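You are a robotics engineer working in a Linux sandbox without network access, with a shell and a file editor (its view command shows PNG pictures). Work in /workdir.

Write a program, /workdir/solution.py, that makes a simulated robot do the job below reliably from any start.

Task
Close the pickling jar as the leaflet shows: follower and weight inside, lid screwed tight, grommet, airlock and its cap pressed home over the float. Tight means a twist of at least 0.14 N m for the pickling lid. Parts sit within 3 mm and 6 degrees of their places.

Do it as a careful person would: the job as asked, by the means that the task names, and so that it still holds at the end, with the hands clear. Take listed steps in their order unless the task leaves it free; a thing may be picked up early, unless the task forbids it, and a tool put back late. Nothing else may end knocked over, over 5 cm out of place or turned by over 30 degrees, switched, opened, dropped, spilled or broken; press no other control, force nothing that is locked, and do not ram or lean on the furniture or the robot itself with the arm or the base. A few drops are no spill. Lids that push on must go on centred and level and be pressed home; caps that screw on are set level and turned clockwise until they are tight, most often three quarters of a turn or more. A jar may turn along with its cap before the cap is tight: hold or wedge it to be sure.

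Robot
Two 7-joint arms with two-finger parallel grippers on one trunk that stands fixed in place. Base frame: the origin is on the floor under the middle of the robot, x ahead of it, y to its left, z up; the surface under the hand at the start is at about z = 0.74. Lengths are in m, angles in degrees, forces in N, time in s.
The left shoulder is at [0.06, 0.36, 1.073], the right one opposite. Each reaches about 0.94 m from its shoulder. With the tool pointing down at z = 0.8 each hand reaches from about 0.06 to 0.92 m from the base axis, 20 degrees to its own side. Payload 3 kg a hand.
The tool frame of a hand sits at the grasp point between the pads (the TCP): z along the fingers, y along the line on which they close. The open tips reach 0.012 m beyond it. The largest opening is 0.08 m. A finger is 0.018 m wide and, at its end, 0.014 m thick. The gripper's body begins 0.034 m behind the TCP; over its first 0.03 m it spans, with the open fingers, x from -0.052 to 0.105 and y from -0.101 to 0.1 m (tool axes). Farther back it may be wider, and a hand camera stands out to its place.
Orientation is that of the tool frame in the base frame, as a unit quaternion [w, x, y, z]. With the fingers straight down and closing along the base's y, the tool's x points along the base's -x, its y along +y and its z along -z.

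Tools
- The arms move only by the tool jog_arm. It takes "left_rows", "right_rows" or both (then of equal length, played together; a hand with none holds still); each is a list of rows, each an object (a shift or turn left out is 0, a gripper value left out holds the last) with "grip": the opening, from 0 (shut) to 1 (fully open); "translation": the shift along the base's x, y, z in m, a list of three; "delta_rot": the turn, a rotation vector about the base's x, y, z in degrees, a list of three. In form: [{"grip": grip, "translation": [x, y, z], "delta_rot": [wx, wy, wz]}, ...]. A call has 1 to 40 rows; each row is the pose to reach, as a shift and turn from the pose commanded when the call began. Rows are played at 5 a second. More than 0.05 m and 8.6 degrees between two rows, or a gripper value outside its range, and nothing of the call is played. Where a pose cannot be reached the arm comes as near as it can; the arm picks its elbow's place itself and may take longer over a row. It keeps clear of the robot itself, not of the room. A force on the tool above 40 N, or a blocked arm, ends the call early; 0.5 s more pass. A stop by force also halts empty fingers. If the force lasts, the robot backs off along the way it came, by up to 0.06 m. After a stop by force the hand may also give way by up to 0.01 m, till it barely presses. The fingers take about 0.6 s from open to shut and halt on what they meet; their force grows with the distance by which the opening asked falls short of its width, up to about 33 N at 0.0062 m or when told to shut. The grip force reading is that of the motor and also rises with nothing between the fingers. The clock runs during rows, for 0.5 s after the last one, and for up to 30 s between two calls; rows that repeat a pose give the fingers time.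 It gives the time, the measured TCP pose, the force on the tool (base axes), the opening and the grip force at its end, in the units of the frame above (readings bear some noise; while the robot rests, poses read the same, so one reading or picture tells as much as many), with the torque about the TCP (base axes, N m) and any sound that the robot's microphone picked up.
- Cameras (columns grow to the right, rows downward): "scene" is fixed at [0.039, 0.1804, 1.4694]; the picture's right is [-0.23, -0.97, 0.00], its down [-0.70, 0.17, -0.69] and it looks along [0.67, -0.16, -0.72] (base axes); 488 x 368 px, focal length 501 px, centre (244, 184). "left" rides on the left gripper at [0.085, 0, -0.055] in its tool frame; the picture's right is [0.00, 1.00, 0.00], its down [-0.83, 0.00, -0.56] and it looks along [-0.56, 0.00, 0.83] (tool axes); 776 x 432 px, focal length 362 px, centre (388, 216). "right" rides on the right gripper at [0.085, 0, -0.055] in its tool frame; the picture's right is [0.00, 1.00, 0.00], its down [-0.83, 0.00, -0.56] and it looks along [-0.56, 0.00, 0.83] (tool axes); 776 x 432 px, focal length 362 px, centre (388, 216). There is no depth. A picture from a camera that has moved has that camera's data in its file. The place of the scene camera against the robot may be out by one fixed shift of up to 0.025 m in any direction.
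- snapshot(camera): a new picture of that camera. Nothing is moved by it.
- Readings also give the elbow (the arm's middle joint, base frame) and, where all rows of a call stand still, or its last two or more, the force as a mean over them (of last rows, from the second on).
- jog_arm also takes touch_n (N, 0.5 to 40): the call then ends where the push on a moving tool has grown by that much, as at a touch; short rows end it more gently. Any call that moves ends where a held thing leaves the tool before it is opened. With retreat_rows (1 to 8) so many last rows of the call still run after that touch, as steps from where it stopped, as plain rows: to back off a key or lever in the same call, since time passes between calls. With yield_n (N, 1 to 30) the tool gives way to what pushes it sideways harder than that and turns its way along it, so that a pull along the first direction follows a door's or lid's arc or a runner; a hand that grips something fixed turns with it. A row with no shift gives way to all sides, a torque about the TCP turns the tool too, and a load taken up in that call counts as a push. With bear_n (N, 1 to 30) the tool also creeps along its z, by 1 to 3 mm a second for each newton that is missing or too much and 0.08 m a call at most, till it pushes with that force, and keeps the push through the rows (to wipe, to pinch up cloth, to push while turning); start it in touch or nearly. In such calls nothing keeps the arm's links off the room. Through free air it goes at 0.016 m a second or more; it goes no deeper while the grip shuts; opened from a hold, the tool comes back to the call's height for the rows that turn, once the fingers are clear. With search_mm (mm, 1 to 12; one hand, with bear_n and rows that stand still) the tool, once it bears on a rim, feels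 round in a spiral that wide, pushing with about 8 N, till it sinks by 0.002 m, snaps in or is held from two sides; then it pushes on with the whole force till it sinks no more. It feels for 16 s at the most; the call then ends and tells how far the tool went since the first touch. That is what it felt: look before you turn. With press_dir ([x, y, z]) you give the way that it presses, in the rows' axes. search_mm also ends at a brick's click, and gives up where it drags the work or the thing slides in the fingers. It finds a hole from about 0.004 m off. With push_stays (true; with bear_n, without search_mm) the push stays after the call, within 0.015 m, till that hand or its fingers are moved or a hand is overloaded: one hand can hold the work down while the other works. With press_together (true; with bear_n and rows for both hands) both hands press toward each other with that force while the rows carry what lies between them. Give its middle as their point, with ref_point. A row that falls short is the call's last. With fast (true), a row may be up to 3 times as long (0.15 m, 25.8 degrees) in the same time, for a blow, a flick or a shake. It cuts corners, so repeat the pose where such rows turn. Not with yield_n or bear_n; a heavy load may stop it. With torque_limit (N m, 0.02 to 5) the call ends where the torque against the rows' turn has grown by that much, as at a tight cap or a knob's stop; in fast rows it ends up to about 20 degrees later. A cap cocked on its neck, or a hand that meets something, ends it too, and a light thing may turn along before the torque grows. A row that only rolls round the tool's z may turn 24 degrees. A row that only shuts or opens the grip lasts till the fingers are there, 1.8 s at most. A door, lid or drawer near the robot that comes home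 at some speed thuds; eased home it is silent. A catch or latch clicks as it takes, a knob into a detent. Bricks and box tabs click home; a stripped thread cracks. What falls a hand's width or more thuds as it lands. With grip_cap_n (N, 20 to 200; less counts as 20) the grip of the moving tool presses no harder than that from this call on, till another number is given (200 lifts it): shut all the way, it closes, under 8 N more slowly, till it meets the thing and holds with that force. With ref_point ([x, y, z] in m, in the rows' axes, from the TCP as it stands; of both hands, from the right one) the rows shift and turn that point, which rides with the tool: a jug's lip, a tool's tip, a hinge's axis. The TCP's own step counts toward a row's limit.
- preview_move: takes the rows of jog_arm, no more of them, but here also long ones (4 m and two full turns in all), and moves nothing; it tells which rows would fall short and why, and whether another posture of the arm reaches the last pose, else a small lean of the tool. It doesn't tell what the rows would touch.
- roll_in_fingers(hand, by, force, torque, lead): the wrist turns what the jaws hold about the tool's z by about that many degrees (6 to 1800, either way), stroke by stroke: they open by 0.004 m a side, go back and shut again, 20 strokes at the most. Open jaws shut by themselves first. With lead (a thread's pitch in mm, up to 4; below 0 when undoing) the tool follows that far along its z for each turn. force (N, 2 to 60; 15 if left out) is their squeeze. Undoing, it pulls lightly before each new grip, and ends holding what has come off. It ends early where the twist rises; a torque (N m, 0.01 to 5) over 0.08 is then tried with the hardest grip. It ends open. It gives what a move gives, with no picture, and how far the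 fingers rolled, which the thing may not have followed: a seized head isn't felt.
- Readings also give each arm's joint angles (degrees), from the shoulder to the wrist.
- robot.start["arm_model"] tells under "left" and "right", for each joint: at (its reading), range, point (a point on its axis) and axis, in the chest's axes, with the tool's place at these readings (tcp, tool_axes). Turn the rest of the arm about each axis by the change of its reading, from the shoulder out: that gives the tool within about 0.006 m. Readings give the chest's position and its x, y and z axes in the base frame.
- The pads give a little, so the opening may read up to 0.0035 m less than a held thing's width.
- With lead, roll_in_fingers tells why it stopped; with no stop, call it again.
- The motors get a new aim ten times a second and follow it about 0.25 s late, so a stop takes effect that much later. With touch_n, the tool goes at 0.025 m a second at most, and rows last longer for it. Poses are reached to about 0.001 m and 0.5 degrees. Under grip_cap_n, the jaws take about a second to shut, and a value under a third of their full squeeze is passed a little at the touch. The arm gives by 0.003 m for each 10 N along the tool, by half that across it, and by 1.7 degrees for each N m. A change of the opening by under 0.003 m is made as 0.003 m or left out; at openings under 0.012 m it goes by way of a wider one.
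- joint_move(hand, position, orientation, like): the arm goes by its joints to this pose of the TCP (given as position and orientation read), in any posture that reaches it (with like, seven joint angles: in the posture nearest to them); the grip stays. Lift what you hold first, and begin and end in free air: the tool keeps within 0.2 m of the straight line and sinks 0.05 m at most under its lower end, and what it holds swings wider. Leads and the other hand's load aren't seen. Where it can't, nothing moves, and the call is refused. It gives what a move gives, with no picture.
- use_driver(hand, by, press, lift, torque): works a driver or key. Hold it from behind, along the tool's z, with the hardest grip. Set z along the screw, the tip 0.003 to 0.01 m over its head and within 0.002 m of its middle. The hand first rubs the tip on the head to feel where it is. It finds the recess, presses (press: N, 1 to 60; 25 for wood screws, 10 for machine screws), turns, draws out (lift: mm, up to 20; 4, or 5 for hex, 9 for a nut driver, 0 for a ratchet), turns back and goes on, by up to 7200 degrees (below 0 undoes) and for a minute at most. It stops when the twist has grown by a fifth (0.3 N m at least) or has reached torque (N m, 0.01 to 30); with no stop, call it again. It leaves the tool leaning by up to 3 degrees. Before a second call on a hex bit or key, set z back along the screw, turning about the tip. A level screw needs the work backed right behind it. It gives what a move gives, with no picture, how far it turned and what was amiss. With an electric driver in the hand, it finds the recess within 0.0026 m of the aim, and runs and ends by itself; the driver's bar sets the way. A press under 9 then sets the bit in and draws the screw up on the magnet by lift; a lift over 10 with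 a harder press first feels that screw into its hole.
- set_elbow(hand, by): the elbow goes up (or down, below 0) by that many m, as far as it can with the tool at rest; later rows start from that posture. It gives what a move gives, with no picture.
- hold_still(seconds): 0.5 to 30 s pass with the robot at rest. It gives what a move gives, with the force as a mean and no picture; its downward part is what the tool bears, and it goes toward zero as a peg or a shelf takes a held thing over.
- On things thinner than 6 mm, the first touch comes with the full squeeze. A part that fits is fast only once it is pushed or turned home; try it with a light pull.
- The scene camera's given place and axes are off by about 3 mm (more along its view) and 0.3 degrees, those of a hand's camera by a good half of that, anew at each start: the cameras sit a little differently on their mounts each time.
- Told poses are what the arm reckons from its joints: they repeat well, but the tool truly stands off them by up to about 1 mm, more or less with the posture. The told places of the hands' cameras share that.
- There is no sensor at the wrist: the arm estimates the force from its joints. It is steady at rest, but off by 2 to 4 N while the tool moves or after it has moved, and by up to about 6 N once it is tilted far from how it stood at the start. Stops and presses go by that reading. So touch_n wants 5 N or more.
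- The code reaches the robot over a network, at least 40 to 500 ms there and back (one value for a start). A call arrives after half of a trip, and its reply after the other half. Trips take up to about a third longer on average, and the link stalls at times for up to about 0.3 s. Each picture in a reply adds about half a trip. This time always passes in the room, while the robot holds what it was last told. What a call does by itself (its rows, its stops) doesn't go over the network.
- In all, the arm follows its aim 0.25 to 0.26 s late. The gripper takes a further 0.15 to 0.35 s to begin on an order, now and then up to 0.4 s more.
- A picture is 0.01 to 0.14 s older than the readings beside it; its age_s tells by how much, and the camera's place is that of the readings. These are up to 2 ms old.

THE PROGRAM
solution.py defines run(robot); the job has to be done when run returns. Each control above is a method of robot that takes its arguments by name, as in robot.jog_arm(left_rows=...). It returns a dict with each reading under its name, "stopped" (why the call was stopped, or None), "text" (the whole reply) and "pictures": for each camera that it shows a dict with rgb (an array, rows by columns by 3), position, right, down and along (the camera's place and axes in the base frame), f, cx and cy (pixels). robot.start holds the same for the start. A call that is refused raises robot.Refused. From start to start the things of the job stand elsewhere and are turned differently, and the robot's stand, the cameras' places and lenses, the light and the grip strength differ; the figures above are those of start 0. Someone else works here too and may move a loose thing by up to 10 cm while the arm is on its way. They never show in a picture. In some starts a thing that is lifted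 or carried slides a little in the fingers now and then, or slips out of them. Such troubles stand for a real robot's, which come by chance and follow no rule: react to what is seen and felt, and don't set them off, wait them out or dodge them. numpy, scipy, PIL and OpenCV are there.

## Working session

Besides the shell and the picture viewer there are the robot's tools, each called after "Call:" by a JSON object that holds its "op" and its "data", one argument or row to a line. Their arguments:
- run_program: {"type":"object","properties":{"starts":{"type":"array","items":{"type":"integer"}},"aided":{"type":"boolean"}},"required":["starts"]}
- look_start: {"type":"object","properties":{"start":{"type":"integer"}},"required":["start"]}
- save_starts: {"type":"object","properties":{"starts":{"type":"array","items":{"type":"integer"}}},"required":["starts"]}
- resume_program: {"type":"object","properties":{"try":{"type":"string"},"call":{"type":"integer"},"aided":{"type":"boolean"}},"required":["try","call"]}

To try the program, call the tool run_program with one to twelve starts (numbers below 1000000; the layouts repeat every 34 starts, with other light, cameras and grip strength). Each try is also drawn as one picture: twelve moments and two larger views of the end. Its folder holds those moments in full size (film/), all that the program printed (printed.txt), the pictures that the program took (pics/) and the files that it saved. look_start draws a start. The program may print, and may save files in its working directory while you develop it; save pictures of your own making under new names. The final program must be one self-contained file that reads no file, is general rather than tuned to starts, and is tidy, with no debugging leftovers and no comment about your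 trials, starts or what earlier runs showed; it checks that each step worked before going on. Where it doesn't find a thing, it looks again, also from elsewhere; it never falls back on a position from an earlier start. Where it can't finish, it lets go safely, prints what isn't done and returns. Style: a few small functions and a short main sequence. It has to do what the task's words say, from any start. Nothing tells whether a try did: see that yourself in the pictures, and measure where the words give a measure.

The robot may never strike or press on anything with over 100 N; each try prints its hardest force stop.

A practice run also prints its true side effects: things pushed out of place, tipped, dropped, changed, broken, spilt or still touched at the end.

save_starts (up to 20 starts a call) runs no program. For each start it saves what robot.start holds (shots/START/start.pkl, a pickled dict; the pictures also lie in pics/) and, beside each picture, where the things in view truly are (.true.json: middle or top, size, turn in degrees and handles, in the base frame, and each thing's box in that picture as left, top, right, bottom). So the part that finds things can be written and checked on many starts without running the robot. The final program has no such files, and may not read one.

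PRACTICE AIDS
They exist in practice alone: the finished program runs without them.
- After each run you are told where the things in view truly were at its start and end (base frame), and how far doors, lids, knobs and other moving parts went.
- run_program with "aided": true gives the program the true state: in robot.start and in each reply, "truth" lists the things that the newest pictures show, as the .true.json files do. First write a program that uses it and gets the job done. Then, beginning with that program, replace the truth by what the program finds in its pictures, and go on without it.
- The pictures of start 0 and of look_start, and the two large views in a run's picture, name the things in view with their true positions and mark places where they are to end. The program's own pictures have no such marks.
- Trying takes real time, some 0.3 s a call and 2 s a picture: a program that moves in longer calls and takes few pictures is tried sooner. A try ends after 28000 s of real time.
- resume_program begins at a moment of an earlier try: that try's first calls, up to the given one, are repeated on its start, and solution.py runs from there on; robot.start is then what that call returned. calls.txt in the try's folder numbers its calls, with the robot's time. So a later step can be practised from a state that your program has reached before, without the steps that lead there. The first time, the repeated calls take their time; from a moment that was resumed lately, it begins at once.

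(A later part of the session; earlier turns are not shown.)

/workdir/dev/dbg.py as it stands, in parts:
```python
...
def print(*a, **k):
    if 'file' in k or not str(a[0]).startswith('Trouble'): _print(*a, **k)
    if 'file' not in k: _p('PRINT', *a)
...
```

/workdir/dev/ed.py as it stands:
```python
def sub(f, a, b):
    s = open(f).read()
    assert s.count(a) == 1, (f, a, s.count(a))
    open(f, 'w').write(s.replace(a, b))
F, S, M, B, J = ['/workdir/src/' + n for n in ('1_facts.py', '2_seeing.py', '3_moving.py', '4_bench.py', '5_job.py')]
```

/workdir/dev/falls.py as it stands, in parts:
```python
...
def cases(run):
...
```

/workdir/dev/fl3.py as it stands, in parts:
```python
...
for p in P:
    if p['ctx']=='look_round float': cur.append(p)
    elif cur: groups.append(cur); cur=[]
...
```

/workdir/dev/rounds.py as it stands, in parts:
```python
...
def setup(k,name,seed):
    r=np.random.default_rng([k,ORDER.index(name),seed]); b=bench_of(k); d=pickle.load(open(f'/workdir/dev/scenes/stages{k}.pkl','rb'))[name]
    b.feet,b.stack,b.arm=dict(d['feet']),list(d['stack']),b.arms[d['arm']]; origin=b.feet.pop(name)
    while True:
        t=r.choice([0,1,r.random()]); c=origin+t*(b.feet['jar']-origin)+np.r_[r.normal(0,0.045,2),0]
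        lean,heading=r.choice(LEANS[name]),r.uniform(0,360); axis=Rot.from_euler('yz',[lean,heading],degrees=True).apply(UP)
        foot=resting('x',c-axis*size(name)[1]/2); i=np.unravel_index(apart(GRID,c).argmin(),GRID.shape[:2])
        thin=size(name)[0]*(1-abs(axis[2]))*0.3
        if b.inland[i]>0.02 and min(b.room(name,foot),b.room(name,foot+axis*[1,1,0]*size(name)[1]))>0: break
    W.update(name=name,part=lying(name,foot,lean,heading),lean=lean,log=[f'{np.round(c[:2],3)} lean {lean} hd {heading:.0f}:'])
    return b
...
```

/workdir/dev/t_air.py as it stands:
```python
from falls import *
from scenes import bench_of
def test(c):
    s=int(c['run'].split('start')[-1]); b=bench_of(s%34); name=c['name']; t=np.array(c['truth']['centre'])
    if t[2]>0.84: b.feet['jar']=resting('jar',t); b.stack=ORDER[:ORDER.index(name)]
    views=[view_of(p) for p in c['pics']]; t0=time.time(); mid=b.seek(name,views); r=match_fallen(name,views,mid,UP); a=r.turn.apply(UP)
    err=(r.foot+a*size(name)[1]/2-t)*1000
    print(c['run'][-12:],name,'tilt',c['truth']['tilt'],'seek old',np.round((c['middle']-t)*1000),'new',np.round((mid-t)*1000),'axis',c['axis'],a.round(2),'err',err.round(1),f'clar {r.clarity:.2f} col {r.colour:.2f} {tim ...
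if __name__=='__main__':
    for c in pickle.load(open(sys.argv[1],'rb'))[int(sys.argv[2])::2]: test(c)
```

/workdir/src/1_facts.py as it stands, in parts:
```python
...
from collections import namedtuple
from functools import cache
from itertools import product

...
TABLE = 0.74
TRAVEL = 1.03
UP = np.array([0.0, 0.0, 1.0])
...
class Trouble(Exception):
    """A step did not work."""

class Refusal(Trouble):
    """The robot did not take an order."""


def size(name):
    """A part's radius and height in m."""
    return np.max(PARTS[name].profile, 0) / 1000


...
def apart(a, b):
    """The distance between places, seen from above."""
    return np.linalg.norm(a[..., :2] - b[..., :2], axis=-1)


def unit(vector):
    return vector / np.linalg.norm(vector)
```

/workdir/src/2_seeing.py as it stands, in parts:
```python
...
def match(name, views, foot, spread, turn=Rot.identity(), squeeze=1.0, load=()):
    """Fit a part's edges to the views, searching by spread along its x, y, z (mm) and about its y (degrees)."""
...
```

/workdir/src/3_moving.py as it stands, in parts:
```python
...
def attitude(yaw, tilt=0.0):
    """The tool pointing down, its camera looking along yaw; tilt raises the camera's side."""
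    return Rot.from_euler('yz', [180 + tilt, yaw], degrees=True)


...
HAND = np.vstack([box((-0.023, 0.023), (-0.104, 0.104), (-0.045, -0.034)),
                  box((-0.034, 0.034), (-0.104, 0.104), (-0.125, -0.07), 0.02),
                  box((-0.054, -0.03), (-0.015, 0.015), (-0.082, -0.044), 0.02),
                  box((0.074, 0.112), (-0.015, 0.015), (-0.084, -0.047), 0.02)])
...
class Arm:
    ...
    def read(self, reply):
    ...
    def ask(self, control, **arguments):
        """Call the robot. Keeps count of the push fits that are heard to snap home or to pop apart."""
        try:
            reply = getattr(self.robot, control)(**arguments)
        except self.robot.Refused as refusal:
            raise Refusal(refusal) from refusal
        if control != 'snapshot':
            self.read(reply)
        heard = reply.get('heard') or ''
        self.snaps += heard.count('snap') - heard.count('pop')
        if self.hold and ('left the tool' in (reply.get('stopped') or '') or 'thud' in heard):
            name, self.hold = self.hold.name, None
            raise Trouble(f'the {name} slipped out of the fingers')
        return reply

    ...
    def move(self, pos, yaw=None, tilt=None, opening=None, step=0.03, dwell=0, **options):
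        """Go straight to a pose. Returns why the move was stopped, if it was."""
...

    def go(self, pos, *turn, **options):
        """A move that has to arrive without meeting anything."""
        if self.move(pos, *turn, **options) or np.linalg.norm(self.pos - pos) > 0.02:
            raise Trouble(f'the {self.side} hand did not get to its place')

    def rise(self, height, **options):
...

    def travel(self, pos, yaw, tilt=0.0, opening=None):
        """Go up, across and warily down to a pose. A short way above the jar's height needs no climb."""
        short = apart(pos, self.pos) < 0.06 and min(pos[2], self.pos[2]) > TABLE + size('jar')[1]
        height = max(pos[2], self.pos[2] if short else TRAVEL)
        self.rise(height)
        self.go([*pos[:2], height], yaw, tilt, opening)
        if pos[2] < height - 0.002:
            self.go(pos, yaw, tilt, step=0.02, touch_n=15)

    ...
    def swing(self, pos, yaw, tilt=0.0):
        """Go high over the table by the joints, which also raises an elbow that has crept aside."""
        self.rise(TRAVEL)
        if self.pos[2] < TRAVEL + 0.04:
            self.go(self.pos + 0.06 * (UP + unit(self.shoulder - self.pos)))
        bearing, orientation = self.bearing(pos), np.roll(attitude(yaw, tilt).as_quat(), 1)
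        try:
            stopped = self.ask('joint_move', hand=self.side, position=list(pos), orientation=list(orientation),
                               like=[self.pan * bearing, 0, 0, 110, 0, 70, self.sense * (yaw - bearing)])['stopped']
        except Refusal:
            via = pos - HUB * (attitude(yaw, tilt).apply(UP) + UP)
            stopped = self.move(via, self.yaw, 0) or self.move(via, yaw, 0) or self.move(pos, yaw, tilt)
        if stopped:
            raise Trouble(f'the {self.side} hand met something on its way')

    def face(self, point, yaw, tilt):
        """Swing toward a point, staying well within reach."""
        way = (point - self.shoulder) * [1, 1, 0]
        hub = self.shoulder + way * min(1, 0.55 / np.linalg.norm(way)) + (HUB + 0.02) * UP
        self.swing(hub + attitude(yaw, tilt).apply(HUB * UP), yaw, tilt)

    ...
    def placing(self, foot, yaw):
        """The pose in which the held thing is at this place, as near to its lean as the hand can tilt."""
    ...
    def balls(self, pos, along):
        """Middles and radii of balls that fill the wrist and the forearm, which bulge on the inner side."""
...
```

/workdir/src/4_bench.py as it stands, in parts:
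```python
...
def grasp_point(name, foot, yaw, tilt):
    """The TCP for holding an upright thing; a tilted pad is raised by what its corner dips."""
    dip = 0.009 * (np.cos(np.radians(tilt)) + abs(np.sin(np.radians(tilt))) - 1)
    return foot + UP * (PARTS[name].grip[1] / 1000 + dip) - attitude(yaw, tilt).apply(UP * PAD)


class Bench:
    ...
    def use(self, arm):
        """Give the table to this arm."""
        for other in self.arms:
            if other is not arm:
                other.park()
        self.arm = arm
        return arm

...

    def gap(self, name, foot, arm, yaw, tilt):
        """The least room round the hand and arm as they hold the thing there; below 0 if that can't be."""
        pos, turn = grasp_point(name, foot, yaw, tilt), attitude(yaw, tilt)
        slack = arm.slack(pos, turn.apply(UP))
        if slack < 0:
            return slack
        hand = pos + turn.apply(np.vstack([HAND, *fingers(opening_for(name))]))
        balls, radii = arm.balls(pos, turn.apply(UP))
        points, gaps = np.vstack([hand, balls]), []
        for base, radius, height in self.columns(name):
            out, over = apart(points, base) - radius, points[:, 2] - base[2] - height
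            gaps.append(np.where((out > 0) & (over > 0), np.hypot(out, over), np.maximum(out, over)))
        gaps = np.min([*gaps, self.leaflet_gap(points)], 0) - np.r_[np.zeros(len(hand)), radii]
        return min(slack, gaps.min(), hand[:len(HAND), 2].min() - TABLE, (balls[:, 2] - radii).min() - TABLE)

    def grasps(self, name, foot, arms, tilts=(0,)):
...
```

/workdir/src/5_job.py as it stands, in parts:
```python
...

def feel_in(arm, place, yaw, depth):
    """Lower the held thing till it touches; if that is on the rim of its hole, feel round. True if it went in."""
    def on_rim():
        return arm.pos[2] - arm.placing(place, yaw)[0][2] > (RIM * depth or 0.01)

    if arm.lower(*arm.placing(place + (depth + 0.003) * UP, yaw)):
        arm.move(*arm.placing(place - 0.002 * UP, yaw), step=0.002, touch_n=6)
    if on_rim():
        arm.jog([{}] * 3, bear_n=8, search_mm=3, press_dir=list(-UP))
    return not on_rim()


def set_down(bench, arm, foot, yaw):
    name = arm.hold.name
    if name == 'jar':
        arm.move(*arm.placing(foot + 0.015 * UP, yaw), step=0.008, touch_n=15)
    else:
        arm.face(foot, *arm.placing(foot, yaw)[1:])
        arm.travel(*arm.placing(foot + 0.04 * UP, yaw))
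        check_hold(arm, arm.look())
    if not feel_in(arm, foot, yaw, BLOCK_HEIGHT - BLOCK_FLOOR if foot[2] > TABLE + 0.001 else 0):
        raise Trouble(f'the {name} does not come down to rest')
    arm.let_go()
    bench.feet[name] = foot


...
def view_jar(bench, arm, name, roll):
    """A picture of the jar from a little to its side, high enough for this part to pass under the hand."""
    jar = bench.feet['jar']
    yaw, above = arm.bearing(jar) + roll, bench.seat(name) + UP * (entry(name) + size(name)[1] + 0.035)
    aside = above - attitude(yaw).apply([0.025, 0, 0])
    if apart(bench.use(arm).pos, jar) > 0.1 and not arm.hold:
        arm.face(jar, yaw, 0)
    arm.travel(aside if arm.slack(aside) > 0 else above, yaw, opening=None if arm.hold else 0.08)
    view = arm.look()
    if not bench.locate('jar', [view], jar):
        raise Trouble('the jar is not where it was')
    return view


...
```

```bash
cd /workdir/dev; cat > /tmp/mk.py <<'E'
import sys; sys.path.insert(0,'/workdir/dev')
from falls import *
keep=[]
for f in sorted(glob.glob('/workdir/runs/0[45]*/log.txt')):
    if 'look_round float' not in open(f).read(): continue
    try: cs=cases(f[:-8])
    except Exception as e: print(f,repr(e)); continue
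    for c in cs:
        if c['name']=='float' and len(c['pics'])>1:
            if not c.get('truth'): c['truth']=dict(centre=list(c['middle']),tilt='?')
            if apart(np.array(c['truth']['centre']),c['middle'])<0.04 and not any(k['truth']['centre']==c['truth']['centre'] for k in keep): keep.append(c)
print(len(keep)); pickle.dump(keep[-30:],open('/tmp/flo.pkl','wb'))
E
python3 /tmp/mk.py; export OMP_NUM_THREADS=1 OPENBLAS_NUM_THREADS=1; (python3 t_air.py /tmp/flo.pkl 0 > /tmp/a0.txt 2>&1 & python3 t_air.py /tmp/flo.pkl 1 > /tmp/a1.txt 2>&1; wait); cat /tmp/a0.txt /tmp/a1.txt; cat /tmp/r0.txt /tmp/r1.txt | cut -d' ' -f1,2 | sort | uniq -c;  cat /tmp/r0.txt /tmp/r1.txt | grep -v '^ok' | cut -c1-250
```

```text
25
/041_start17 float tilt 90 seek old [1. 0. 5.] new [1. 0. 0.] axis [-0.5  -0.87  0.  ] [-0.5  -0.87 -0.  ] err [1.5 1.5 0.7] clar 1.03 col 0.90 13s
/042_start12 float tilt 0 seek old [ 1.  1. 10.] new [1. 1. 5.] axis [0. 0. 1.] [0. 0. 1.] err [-0.2  0.6 -0.7] clar 1.54 col 0.85 16s
/048_start14 float tilt 0 seek old [ 0.  0. 10.] new [0. 0. 5.] axis [0. 0. 1.] [0. 0. 1.] err [ 0.7 -0.5  0.3] clar 1.62 col 0.84 16s
/048_start21 float tilt 0 seek old [-1.  0. 10.] new [-1.  3.  5.] axis [0. 0. 1.] [0. 0. 1.] err [0.1 0.5 0.3] clar 1.50 col 0.77 17s
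s/048_start3 float tilt 90 seek old [-1. -1.  0.] new [-1. -1.  0.] axis [-0.87 -0.5   0.  ] [-0.87 -0.5   0.  ] err [-0.  -0.4  0.7] clar 1.05 col 0.90 16s
/052_start39 float tilt 0 seek old [ 1.  0. 10.] new [1. 0. 5.] axis [0. 0. 1.] [0. 0. 1.] err [0.2 0.6 0.1] clar 1.52 col 0.84 18s
/052_start39 float tilt 180 seek old [ 0.  1. 10.] new [0. 1. 5.] axis [ 0.  0. -1.] [ 0.  0. -1.] err [ 0.2 -0.2  0.1] clar 1.58 col 0.87 19s
/052_start39 float tilt 0 seek old [ 1.  0. 10.] new [1. 0. 5.] axis [0. 0. 1.] [0. 0. 1.] err [-0.2 -0.   0.2] clar 1.57 col 0.83 19s
054_start152 float tilt ? seek old [0. 0. 0.] new [0. 0. 0.] axis [1. 0. 0.] [-1.  0. -0.] err [1.4 0.4 0.9] clar 1.29 col 0.90 16s
054_start152 float tilt ? seek old [0. 0. 0.] new [ 0.  0. -5.] axis [0.87 0.5  0.  ] [-0.87 -0.5  -0.  ] err [-0.8  0.7 -4.9] clar 1.04 col 0.89 15s
054_start152 float tilt ? seek old [0. 0. 0.] new [ 0.  0. -5.] axis [0.87 0.5  0.  ] [0.87 0.5  0.  ] err [-0.8 -1.3 -4.4] clar 1.27 col 0.90 15s
/057_start16 float tilt 90 seek old [1. 1. 5.] new [1. 1. 0.] axis [-0.5   0.87 -0.  ] [-0.5   0.87 -0.  ] err [ 1.4 -0.2  0.1] clar 0.98 col 0.89 17s
/057_start16 float tilt 0 seek old [ 2.  1. 10.] new [2. 1. 5.] axis [0. 0. 1.] [0. 0. 1.] err [ 1.  -0.1  0.2] clar 1.61 col 0.84 16s
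/041_start17 float tilt 0 seek old [ 0.  1. 10.] new [0. 1. 5.] axis [0. 0. 1.] [0. 0. 1.] err [0.9 0.2 0.2] clar 1.58 col 0.81 14s
s/048_start1 float tilt 0 seek old [ 0.  0. 10.] new [0. 0. 5.] axis [0. 0. 1.] [0. 0. 1.] err [0.4 0.4 0.1] clar 1.51 col 0.84 16s
/048_start21 float tilt 90 seek old [2. 1. 5.] new [-1.  1.  0.] axis [0.97 0.26 0.  ] [-0.97 -0.26 -0.  ] err [ 0.8  0.9 -0.2] clar 0.95 col 0.87 16s
s/048_start3 float tilt 90 seek old [-2. -1.  0.] new [-2. -1.  0.] axis [-0.97 -0.26  0.  ] [-0.97 -0.26  0.  ] err [-0.1  0.1  0.1] clar 1.21 col 0.90 14s
s/048_start3 float tilt 0 seek old [1. 0. 5.] new [1. 0. 5.] axis [0. 0. 1.] [0. 0. 1.] err [-0.3 -0.6  0. ] clar 1.62 col 0.86 17s
/052_start39 float tilt 90 seek old [2. 1. 5.] new [2. 1. 0.] axis [-0.87 -0.5   0.  ] [-0.87 -0.5   0.  ] err [0.6 0.3 0.1] clar 1.21 col 0.89 16s
/052_start39 float tilt 90 seek old [1. 1. 5.] new [1. 1. 0.] axis [0.87 0.5  0.  ] [0.87 0.5  0.  ] err [0.3 0.7 0.5] clar 1.19 col 0.90 17s
054_start152 float tilt ? seek old [0. 0. 0.] new [ 0.  0. -5.] axis [0.26 0.97 0.  ] [0.26 0.97 0.  ] err [ 0.6 -0.8 -4.2] clar 1.35 col 0.91 20s
054_start152 float tilt ? seek old [0. 0. 0.] new [ 0.  0. -5.] axis [ 0.  0. -1.] [ 0.  0. -1.] err [ 0.8 -0.6 -9.7] clar 1.52 col 0.84 16s
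054_start152 float tilt ? seek old [0. 0. 0.] new [ 0.  0. -5.] axis [ 0.  0. -1.] [ 0.  0. -1.] err [ 0.4 -0.6 -9.9] clar 1.51 col 0.84 16s
054_start152 float tilt ? seek old [0. 0. 0.] new [0. 0. 0.] axis [0. 0. 1.] [0. 0. 1.] err [-0.3 -1.5 -4.8] clar 1.58 col 0.82 17s
/057_start16 float tilt 90 seek old [-1. -1.  5.] new [-1. -1.  0.] axis [0.87 0.5  0.  ] [0.87 0.5  0.  ] err [ 0.4 -0.6  0.5] clar 1.40 col 0.90 17s
     11 DEAD airlock
      3 DEAD float
      1 DEAD follower
      2 DEAD weight
     57 ok airlock
     68 ok cap
     65 ok float
     33 ok follower
     34 ok grommet
     34 ok lid
     32 ok weight
DEAD airlock 26 0 n 1 7s [0.392 0.119] lean 90 hd 266: no hand can get at the airlock (-3)
DEAD airlock 28 0 n 1 45s [0.475 0.12 ] lean 90 hd 202: no hand can get at the airlock (-3)
DEAD float 4 1 n 1 96s [ 0.558 -0.086] lean 180 hd 109: no hand can get at the float (-1)
DEAD weight 4 1 n 1 38s [ 0.466 -0.014] lean 90 hd 12: no hand can get at the weight (-0)
DEAD airlock 0 1 n 1 25s [ 0.392 -0.073] lean 90 hd 276: no hand can get at the airlock (-3)
DEAD airlock 6 1 n 1 25s [ 0.472 -0.146] lean 90 hd 301: [air l t0 g45 there is no free place for the airlock
DEAD airlock 10 1 n 1 31s [ 0.618 -0.104] lean 90 hd 252: no hand can get at the airlock (-0)
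DEAD airlock 16 1 n 1 31s [ 0.422 -0.165] lean 90 hd 70: no hand can get at the airlock (-1)
DEAD airlock 30 1 n 1 18s [ 0.422 -0.104] lean 90 hd 252: no hand can get at the airlock (-1)
DEAD airlock 32 1 n 1 23s [ 0.608 -0.037] lean 90 hd 328: no hand can get at the airlock (-0)
DEAD follower 8 1 n 1 4s [ 0.74 -0.16] lean 123 hd 248: no hand can get at the follower (-1)
DEAD float 9 0 n 1 14s [0.471 0.033] lean 90 hd 304: no hand can get at the float (-22)
DEAD airlock 1 0 n 1 43s [ 0.431 -0.184] lean 90 hd 330: no hand can get at the airlock (-4)
DEAD float 29 1 n 1 87s [ 0.673 -0.265] lean 180 hd 221: no hand can get at the float (-1)
DEAD weight 5 1 n 1 16s [ 0.528 -0.301] lean 90 hd 160: no hand can get at the weight (-3)
DEAD airlock 1 1 n 1 23s [ 0.45  -0.078] lean 90 hd 232: no hand can get at the airlock (-7)
DEAD airlock 11 1 n 1 16s [ 0.485 -0.059] lean 90 hd 54: no hand can get at the airlock (-7)
```

```bash
cd /workdir/dev; cat > drops.py <<'E'
import re,glob,ast,numpy as np
for f in sorted(glob.glob('/workdir/runs/0*/log.txt')):
    L=open(f).read().split('\n'); ctx=[]
    for i,l in enumerate(L):
        if l.startswith('>> '): ctx=(ctx+[l.split()[1]])[-2:]
        m=re.match(r'!! TROUBLE \w+ the (\w+) (slipped|is no longer)',l)
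        if m:
            prev=next(x for x in L[i::-1] if x.startswith('#') and ' yaw ' in x); pos=np.array(ast.literal_eval(re.search(r'\[.*?\]',prev)[0]))
            nxt=[x for x in L[i:i+140] if x.strip().startswith('seek '+m[1])]
            end=np.array(re.findall(r'-?\d+\.?\d*',re.search(r'\[(.*?)\]',nxt[0])[1]),float) if nxt else None
            fl=[x.strip()[7:] for x in L[i:i+170] if x.strip().startswith('fallen')][:1]
            print(f[14:-8],m[1],ctx[-1],'SWING' if 'SWING' in prev else '',pos.round(2),'dist',None if end is None else round(float(np.hypot(*(end-pos)[:2])),2),*fl)
E
python3 drops.py
```

```text
037_start0 cap set_down  [0.58 0.07 0.9 ] dist None
037_start8 jar set_down  [ 0.83 -0.1   0.89] dist None
037_start8 weight line_up  [ 0.77 -0.09  1.03] dist None
038_start0 lid line_up  [ 0.57 -0.03  1.01] dist None
038_start13 grommet line_up  [ 0.68 -0.16  1.03] dist None
039_start16 lid line_up  [0.58 0.08 1.03] dist None
039_start24 lid line_up  [0.44 0.01 0.94] dist None
039_start24 lid line_up  [0.39 0.04 0.89] dist None
039_start7 follower line_up  [ 0.46 -0.11  0.9 ] dist None
040_start23 weight line_up  [0.45 0.13 0.88] dist None
040_start23 weight line_up  [0.45 0.13 0.87] dist None
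040_start33 grommet feel_in  [0.73 0.02 0.92] dist None
042_start29 grommet feel_in  [ 0.71 -0.11  0.93] dist 0.05 [0. 1. 0.]
042_start33 weight set_down  [ 0.81 -0.03  0.78] dist 0.0
044_start24 lid set_down  [0.38 0.04 0.87] dist 0.03 [ 0.  0. -1.]
047_start33 grommet set_down  [ 0.81 -0.11  1.03] dist 0.16 [0. 0. 1.]
048_start14 grommet set_down  [ 0.57 -0.11  0.96] dist 0.13 [0.4  0.7  0.59]
048_start4 lid set_down  [0.64 0.03 0.94] dist 0.03 [ 0.  0. -1.]
048_start7 grommet set_down  [0.37 0.1  0.8 ] dist None
049_start113 weight line_up  [ 0.75 -0.02  0.87] dist 0.01 [0. 0. 1.]
049_start113 weight line_up  [0.53 0.06 0.93] dist 0.13 [0. 0. 1.]
051_start23 lid hand_over SWING [ 0.25 -0.42  1.3 ] dist None
051_start6 lid hand_over  [ 0.49 -0.12  1.09] dist None
052_start43 lid set_down  [0.72 0.12 1.03] dist 0.14 [0. 0. 1.]
052_start57 cap set_down  [ 0.6  -0.04  0.91] dist 0.12 [0. 0. 1.]
052_start65 lid set_down  [0.8  0.03 0.95] dist 0.04 [ 0.  0. -1.]
053_start136 grommet take  [ 0.71 -0.03  0.77] dist 0.0 [0.57 0.57 0.59]
053_start138 grommet line_up  [0.56 0.03 0.94] dist 0.29 [0. 0. 1.]
053_start145 grommet take  [0.39 0.08 0.77] dist 0.0 [0. 0. 1.]
053_start163 grommet line_up  [ 0.57 -0.14  0.94] dist 0.22 [0. 0. 1.]
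053_start163 grommet take  [0.64 0.06 0.77] dist 0.01 [-0.81  0.    0.59]
054_start152 float line_up  [0.38 0.02 1.03] dist 0.03 [0.26 0.97 0.  ]
054_start152 float set_down  [0.75 0.1  1.02] dist 0.24 [1. 0. 0.]
054_start152 float set_down  [0.76 0.09 0.89] dist 0.09 [0.87 0.5  0.  ]
054_start153 grommet line_up  [ 0.6 -0.1  0.8] dist 0.0 [0. 0. 1.]
054_start159 grommet line_up  [ 0.47 -0.12  0.87] dist 0.0 [0. 0. 1.]
057_start12 follower set_down  [0.4  0.14 1.  ] dist 0.19 [0. 0. 1.]
057_start16 float set_down SWING [0.43 0.07 1.11] dist 0.01 [-0.5   0.87 -0.  ]
057_start16 float set_down  [0.66 0.11 0.93] dist 0.04 [0.87 0.5  0.  ]
057_start3 grommet set_down SWING [0.47 0.1  1.1 ] dist 0.6 [-0.81  0.    0.59]
057_start8 airlock set_down  [0.47 0.08 1.09] dist 0.35 [-0.97 -0.26  0.  ]
```

```bash
cd /workdir/dev; cat > post.py <<'E'
import re,glob,ast,numpy as np
rows=[]
for f in sorted(glob.glob('/workdir/runs/04[89]*/log.txt')+glob.glob('/workdir/runs/05*/log.txt')):
    L=open(f).read().split('\n')
    for i,l in enumerate(L):
        if l.startswith('>> set_down'):
            prev=next(x for x in L[i::-1] if x.startswith('#') and ' yaw ' in x)
            nxt=next((x for x in L[i:i+14] if "touch_n': 15" in x),None)
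            if not nxt: continue
            g=lambda x:(x.split()[2],ast.literal_eval(re.search(r'\[.*?\]',x)[0]),float(re.search(r'yaw (\S+)',x)[1]),float(re.search(r'tilt (\S+?),',x)[1]),ast.literal_eval(re.search(r'J (\[.*?\])',x)[1]))
            a,b=g(prev),g(nxt); rows.append((a,b))
print(len(rows))
J6=np.array([a[4][5] for a,b in rows]); print('J6 at grip',np.percentile(J6,[0,5,10,25,50,75]))
for a,b in rows:
    if a[4][5]<12 or b[4][5]<12: print(a[0],np.round(a[1],2),round(a[2]),round(a[3]),a[4],'->',np.round(b[1],2),round(b[2]),round(b[3]),b[4])
import pickle; pickle.dump(rows,open('/tmp/ways.pkl','wb'))
E
python3 post.py
```

```text
163
J6 at grip [-18.   13.2  21.2  34.   45.   59.5]
r [ 0.61 -0.07  0.76] 27 -25 [27, 42, 0, 123, -3, -9, 3] -> [ 0.74 -0.04  0.8 ] -73 58 [16, 64, -4, 65, 66, 74, 54]
l [ 0.78 -0.04  0.76] -74 -25 [29, 70, -4, 57, 34, 39, -70] -> [0.75 0.01 0.99] 144 70 [-5, 49, 39, 105, -3, -33, -209]
l [0.62 0.15 1.17] -140 15 [32, 2, -8, 104, -14, 68, -111] -> [0.76 0.01 0.99] 144 70 [-5, 49, 39, 105, -2, -33, -209]
l [0.35 0.13 0.76] -56 -12 [10, 26, 33, 160, 39, -18, -56] -> [0.37 0.1  0.8 ] -130 42 [4, 30, 48, 141, -76, 67, -17]
r [ 0.55 -0.11  0.78] 9 -12 [29, 30, -4, 132, -15, 7, 32] -> [ 0.54 -0.11  0.8 ] 10 -12 [31, 25, -4, 135, -12, 9, 30]
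l [ 0.85 -0.03  0.79] 145 38 [14, 78, 21, 51, -24, 17, -182] -> [0.69 0.07 0.81] 146 38 [14, 44, 7, 114, -19, -15, -176]
r [0.53 0.09 0.77] 80 38 [48, 66, 3, 57, -21, 91, -24] -> [0.52 0.08 0.8 ] 53 -31 [30, 40, 19, 120, 36, -11, -48]
r [ 0.86 -0.04  0.79] -167 30 [17, 73, 8, 54, -23, 25, -157] -> [ 0.76 -0.05  0.81] -165 30 [21, 51, 1, 92, -29, 9, -146]
r [0.35 0.05 0.78] 46 -20 [70, 30, -20, 143, -31, -13, 40] -> [0.36 0.11 0.8 ] 13 -20 [61, 28, -5, 128, -51, 14, 92]
l [0.85 0.02 0.79] 166 30 [19, 73, 8, 54, -24, 25, -156] -> [0.76 0.06 0.81] 166 30 [20, 51, 2, 92, -30, 9, -145]
l [0.44 0.08 0.76] -64 -25 [32, 29, 10, 132, 123, 6, -147] -> [0.66 0.11 0.93] -148 57 [67, 30, -41, 117, -72, 34, -53]
l [ 0.46 -0.04  0.82] -44 -20 [42, 26, 1, 135, -11, -1, 9] -> [ 0.66 -0.03  0.81] -133 59 [42, 58, 5, 76, -69, 74, -48]
l [ 0.84 -0.03  0.79] 145 38 [14, 78, 20, 52, -23, 16, -183] -> [0.69 0.07 0.81] 146 38 [13, 44, 8, 114, -18, -15, -178]
r [ 0.52 -0.04  0.82] 35 -20 [32, 26, 1, 137, -10, -3, 8] -> [ 0.57 -0.17  0.81] 138 59 [35, 31, -2, 126, -88, 55, -27]
r [ 0.58 -0.18  0.76] 136 20 [30, 33, -11, 126, -45, 18, -72] -> [ 0.57 -0.17  0.8 ] -159 20 [20, 27, 0, 139, 0, -6, -180]
r [ 0.58 -0.14  0.82] 23 -20 [24, 26, -1, 136, 0, -1, 1] -> [0.51 0.07 0.81] 133 59 [47, 48, 14, 95, -68, 80, -35]
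```

```bash
cd /workdir; cat runs/04[89]*/log.txt runs/05[2-4]*/log.txt runs/055*/printed.txt | grep -v '^!!' | grep -o 'the [a-z]* is not where it was' | sort | uniq -c; PYTHONPATH=dev python3 - <<'E'
from ed import *
sub(F,'''class Refusal(Trouble):
    """The robot did not take an order."""
''','''class Balk(Trouble):
    """The arm did not take an order, or did not get where it was told to."""
''')
sub(F,"from functools import cache\n","from contextlib import suppress\nfrom functools import cache\n")
sub(M,"raise Refusal(refusal) from refusal","raise Balk(refusal) from refusal")
sub(M,"        except Refusal:\n","        except Balk:\n")
sub(M,'''    def go(self, pos, *turn, **options):
        """A move that has to arrive without meeting anything."""
        if self.move(pos, *turn, **options) or np.linalg.norm(self.pos - pos) > 0.02:
            raise Trouble(f'the {self.side} hand did not get to its place')
''','''    def go(self, pos, yaw, tilt, **options):
        """A move that has to arrive without meeting anything."""
        stopped = self.move(pos, yaw, tilt, **options)
        if stopped or np.linalg.norm(self.pos - pos) > 0.02 or (attitude(yaw, tilt) * self.turn.inv()).magnitude() > 0.2:
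            raise Balk(f'the {self.side} hand did not get to its place')
''')
sub(M,'''    def travel(self, pos, yaw, tilt=0.0, opening=None):''','''    def travel(self, pos, yaw, tilt=0.0, opening=None, over=TRAVEL):''')
sub(M,"self.pos[2] if short else TRAVEL)","self.pos[2] if short else over)")
sub(M,"self.go([*pos[:2], height], yaw, tilt, opening)","self.go([*pos[:2], height], yaw, tilt, opening=opening)")
sub(M,"self.go(self.pos + 0.06 * (UP + unit(self.shoulder - self.pos)))","self.go(self.pos + 0.06 * (UP + unit(self.shoulder - self.pos)), self.yaw, self.tilt)")
sub(B,'''    def gap(self, name, foot, arm, yaw, tilt):
        """The least room round the hand and arm as they hold the thing there; below 0 if that can't be."""
        pos, turn = grasp_point(name, foot, yaw, tilt), attitude(yaw, tilt)
        slack = arm.slack(pos, turn.apply(UP))
        if slack < 0:
            return slack
        hand =''','''    def gap(self, name, foot, arm, yaw, tilt):
        """The least room round the hand and arm as they hold the thing there; below 0 if that can't be."""
        pos, turn = grasp_point(name, foot, yaw, tilt), attitude(yaw, tilt)
        slack = arm.slack(pos, turn.apply(UP))
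        return slack if slack < 0 else min(slack, self.clearance(name, arm, pos, turn))

    def clearance(self, name, arm, pos, turn):
        """How near the hand and arm come at this pose to the table, or to any thing but the named one."""
        hand =''')
sub(B,'''        return min(slack, gaps.min(), hand[:len(HAND), 2].min() - TABLE, (balls[:, 2] - radii).min() - TABLE)
''','''        return min(gaps.min(), hand[:len(HAND), 2].min() - TABLE, (balls[:, 2] - radii).min() - TABLE)

    def passage(self, arm, pos, yaw, tilt):
        """The lowest height at which the held thing can go straight to over this pose with room to spare, or None."""
        name = arm.hold.name
        way = [(xy, attitude(*angles)) for xy, angles in np.linspace([arm.pos[:2], (arm.yaw, arm.tilt)],
                                                                     [pos[:2], (yaw, tilt)], 25)]
        for height in np.arange(pos[2], TRAVEL + 0.015, 0.015):
            if all(self.clearance(name, arm, np.r_[xy, height], turn) > 0.015 + 0.7 * max(size(name))
                   and arm.slack(np.r_[xy, height], turn.apply(UP)) > 0 for xy, turn in way):
                return height
        return None
''')
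sub(J,'''def feel_in(arm''','''def carry(bench, arm, pos, yaw, tilt=0.0):
    """Bring the held thing to a pose: low over the table, where a fall does little harm, or else by a high swing."""
    if height := bench.passage(arm, pos, yaw, tilt):
        with suppress(Balk):
            return arm.travel(pos, yaw, tilt, over=height)
    arm.face(pos, yaw, tilt)
    arm.travel(pos, yaw, tilt)


def feel_in(arm''')
sub(J,'''        arm.face(foot, *arm.placing(foot, yaw)[1:])
        arm.travel(*arm.placing(foot + 0.04 * UP, yaw))
''','''        carry(bench, arm, *arm.placing(foot + 0.04 * UP, yaw))
''')
sub(J,'''    if apart(bench.use(arm).pos, jar) > 0.1 and not arm.hold:
        arm.face(jar, yaw, 0)
    arm.travel(aside if arm.slack(aside) > 0 else above, yaw, opening=None if arm.hold else 0.08)
''','''    pos = aside if bench.use(arm).slack(aside) > 0 else above
    if arm.hold:
        carry(bench, arm, pos, yaw)
    else:
        if apart(arm.pos, jar) > 0.1:
            arm.face(jar, yaw, 0)
        arm.travel(pos, yaw, opening=0.08)
''')
E
grep -n '\.go(' src/*.py; awk 'length>120{print FILENAME": "FNR": "length}' src/*.py
```

```text
      5 the follower is not where it was
      1 the grommet is not where it was
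      2 the jar is not where it was
      3 the lid is not where it was
      2 the weight is not where it was
src/3_moving.py:109:        self.go([*pos[:2], height], yaw, tilt, opening=opening)
src/3_moving.py:111:            self.go(pos, yaw, tilt, step=0.02, touch_n=15)
src/3_moving.py:124:            self.go(self.pos + 0.06 * (UP + unit(self.shoulder - self.pos)), self.yaw, self.tilt)
src/5_job.py:292:        arm.go(arm.pos, yaw, 0, dwell=3, bear_n=25)
src/3_moving.py: 97: 121
```

```bash
cd /workdir; ls; wc -l src/*.py; awk 'length>120 {print FILENAME": "FNR": "length}' src/*.py; cat mk.sh
```

```text
__pycache__
dev
mk.sh
pics
runs
shots
solution.py
src
src_040
src_048
src_049
src_053
src_054
src_055
src_old
start0
v
  106 src/1_facts.py
  209 src/2_seeing.py
  195 src/3_moving.py
  275 src/4_bench.py
  385 src/5_job.py
 1170 total
src/3_moving.py: 97: 121
#!/bin/bash
cd /workdir; cat src/[0-9]_*.py > solution.py; [ "$1" = final ] || cat dev/dbg.py >> solution.py; python3 -m py_compile solution.py
```

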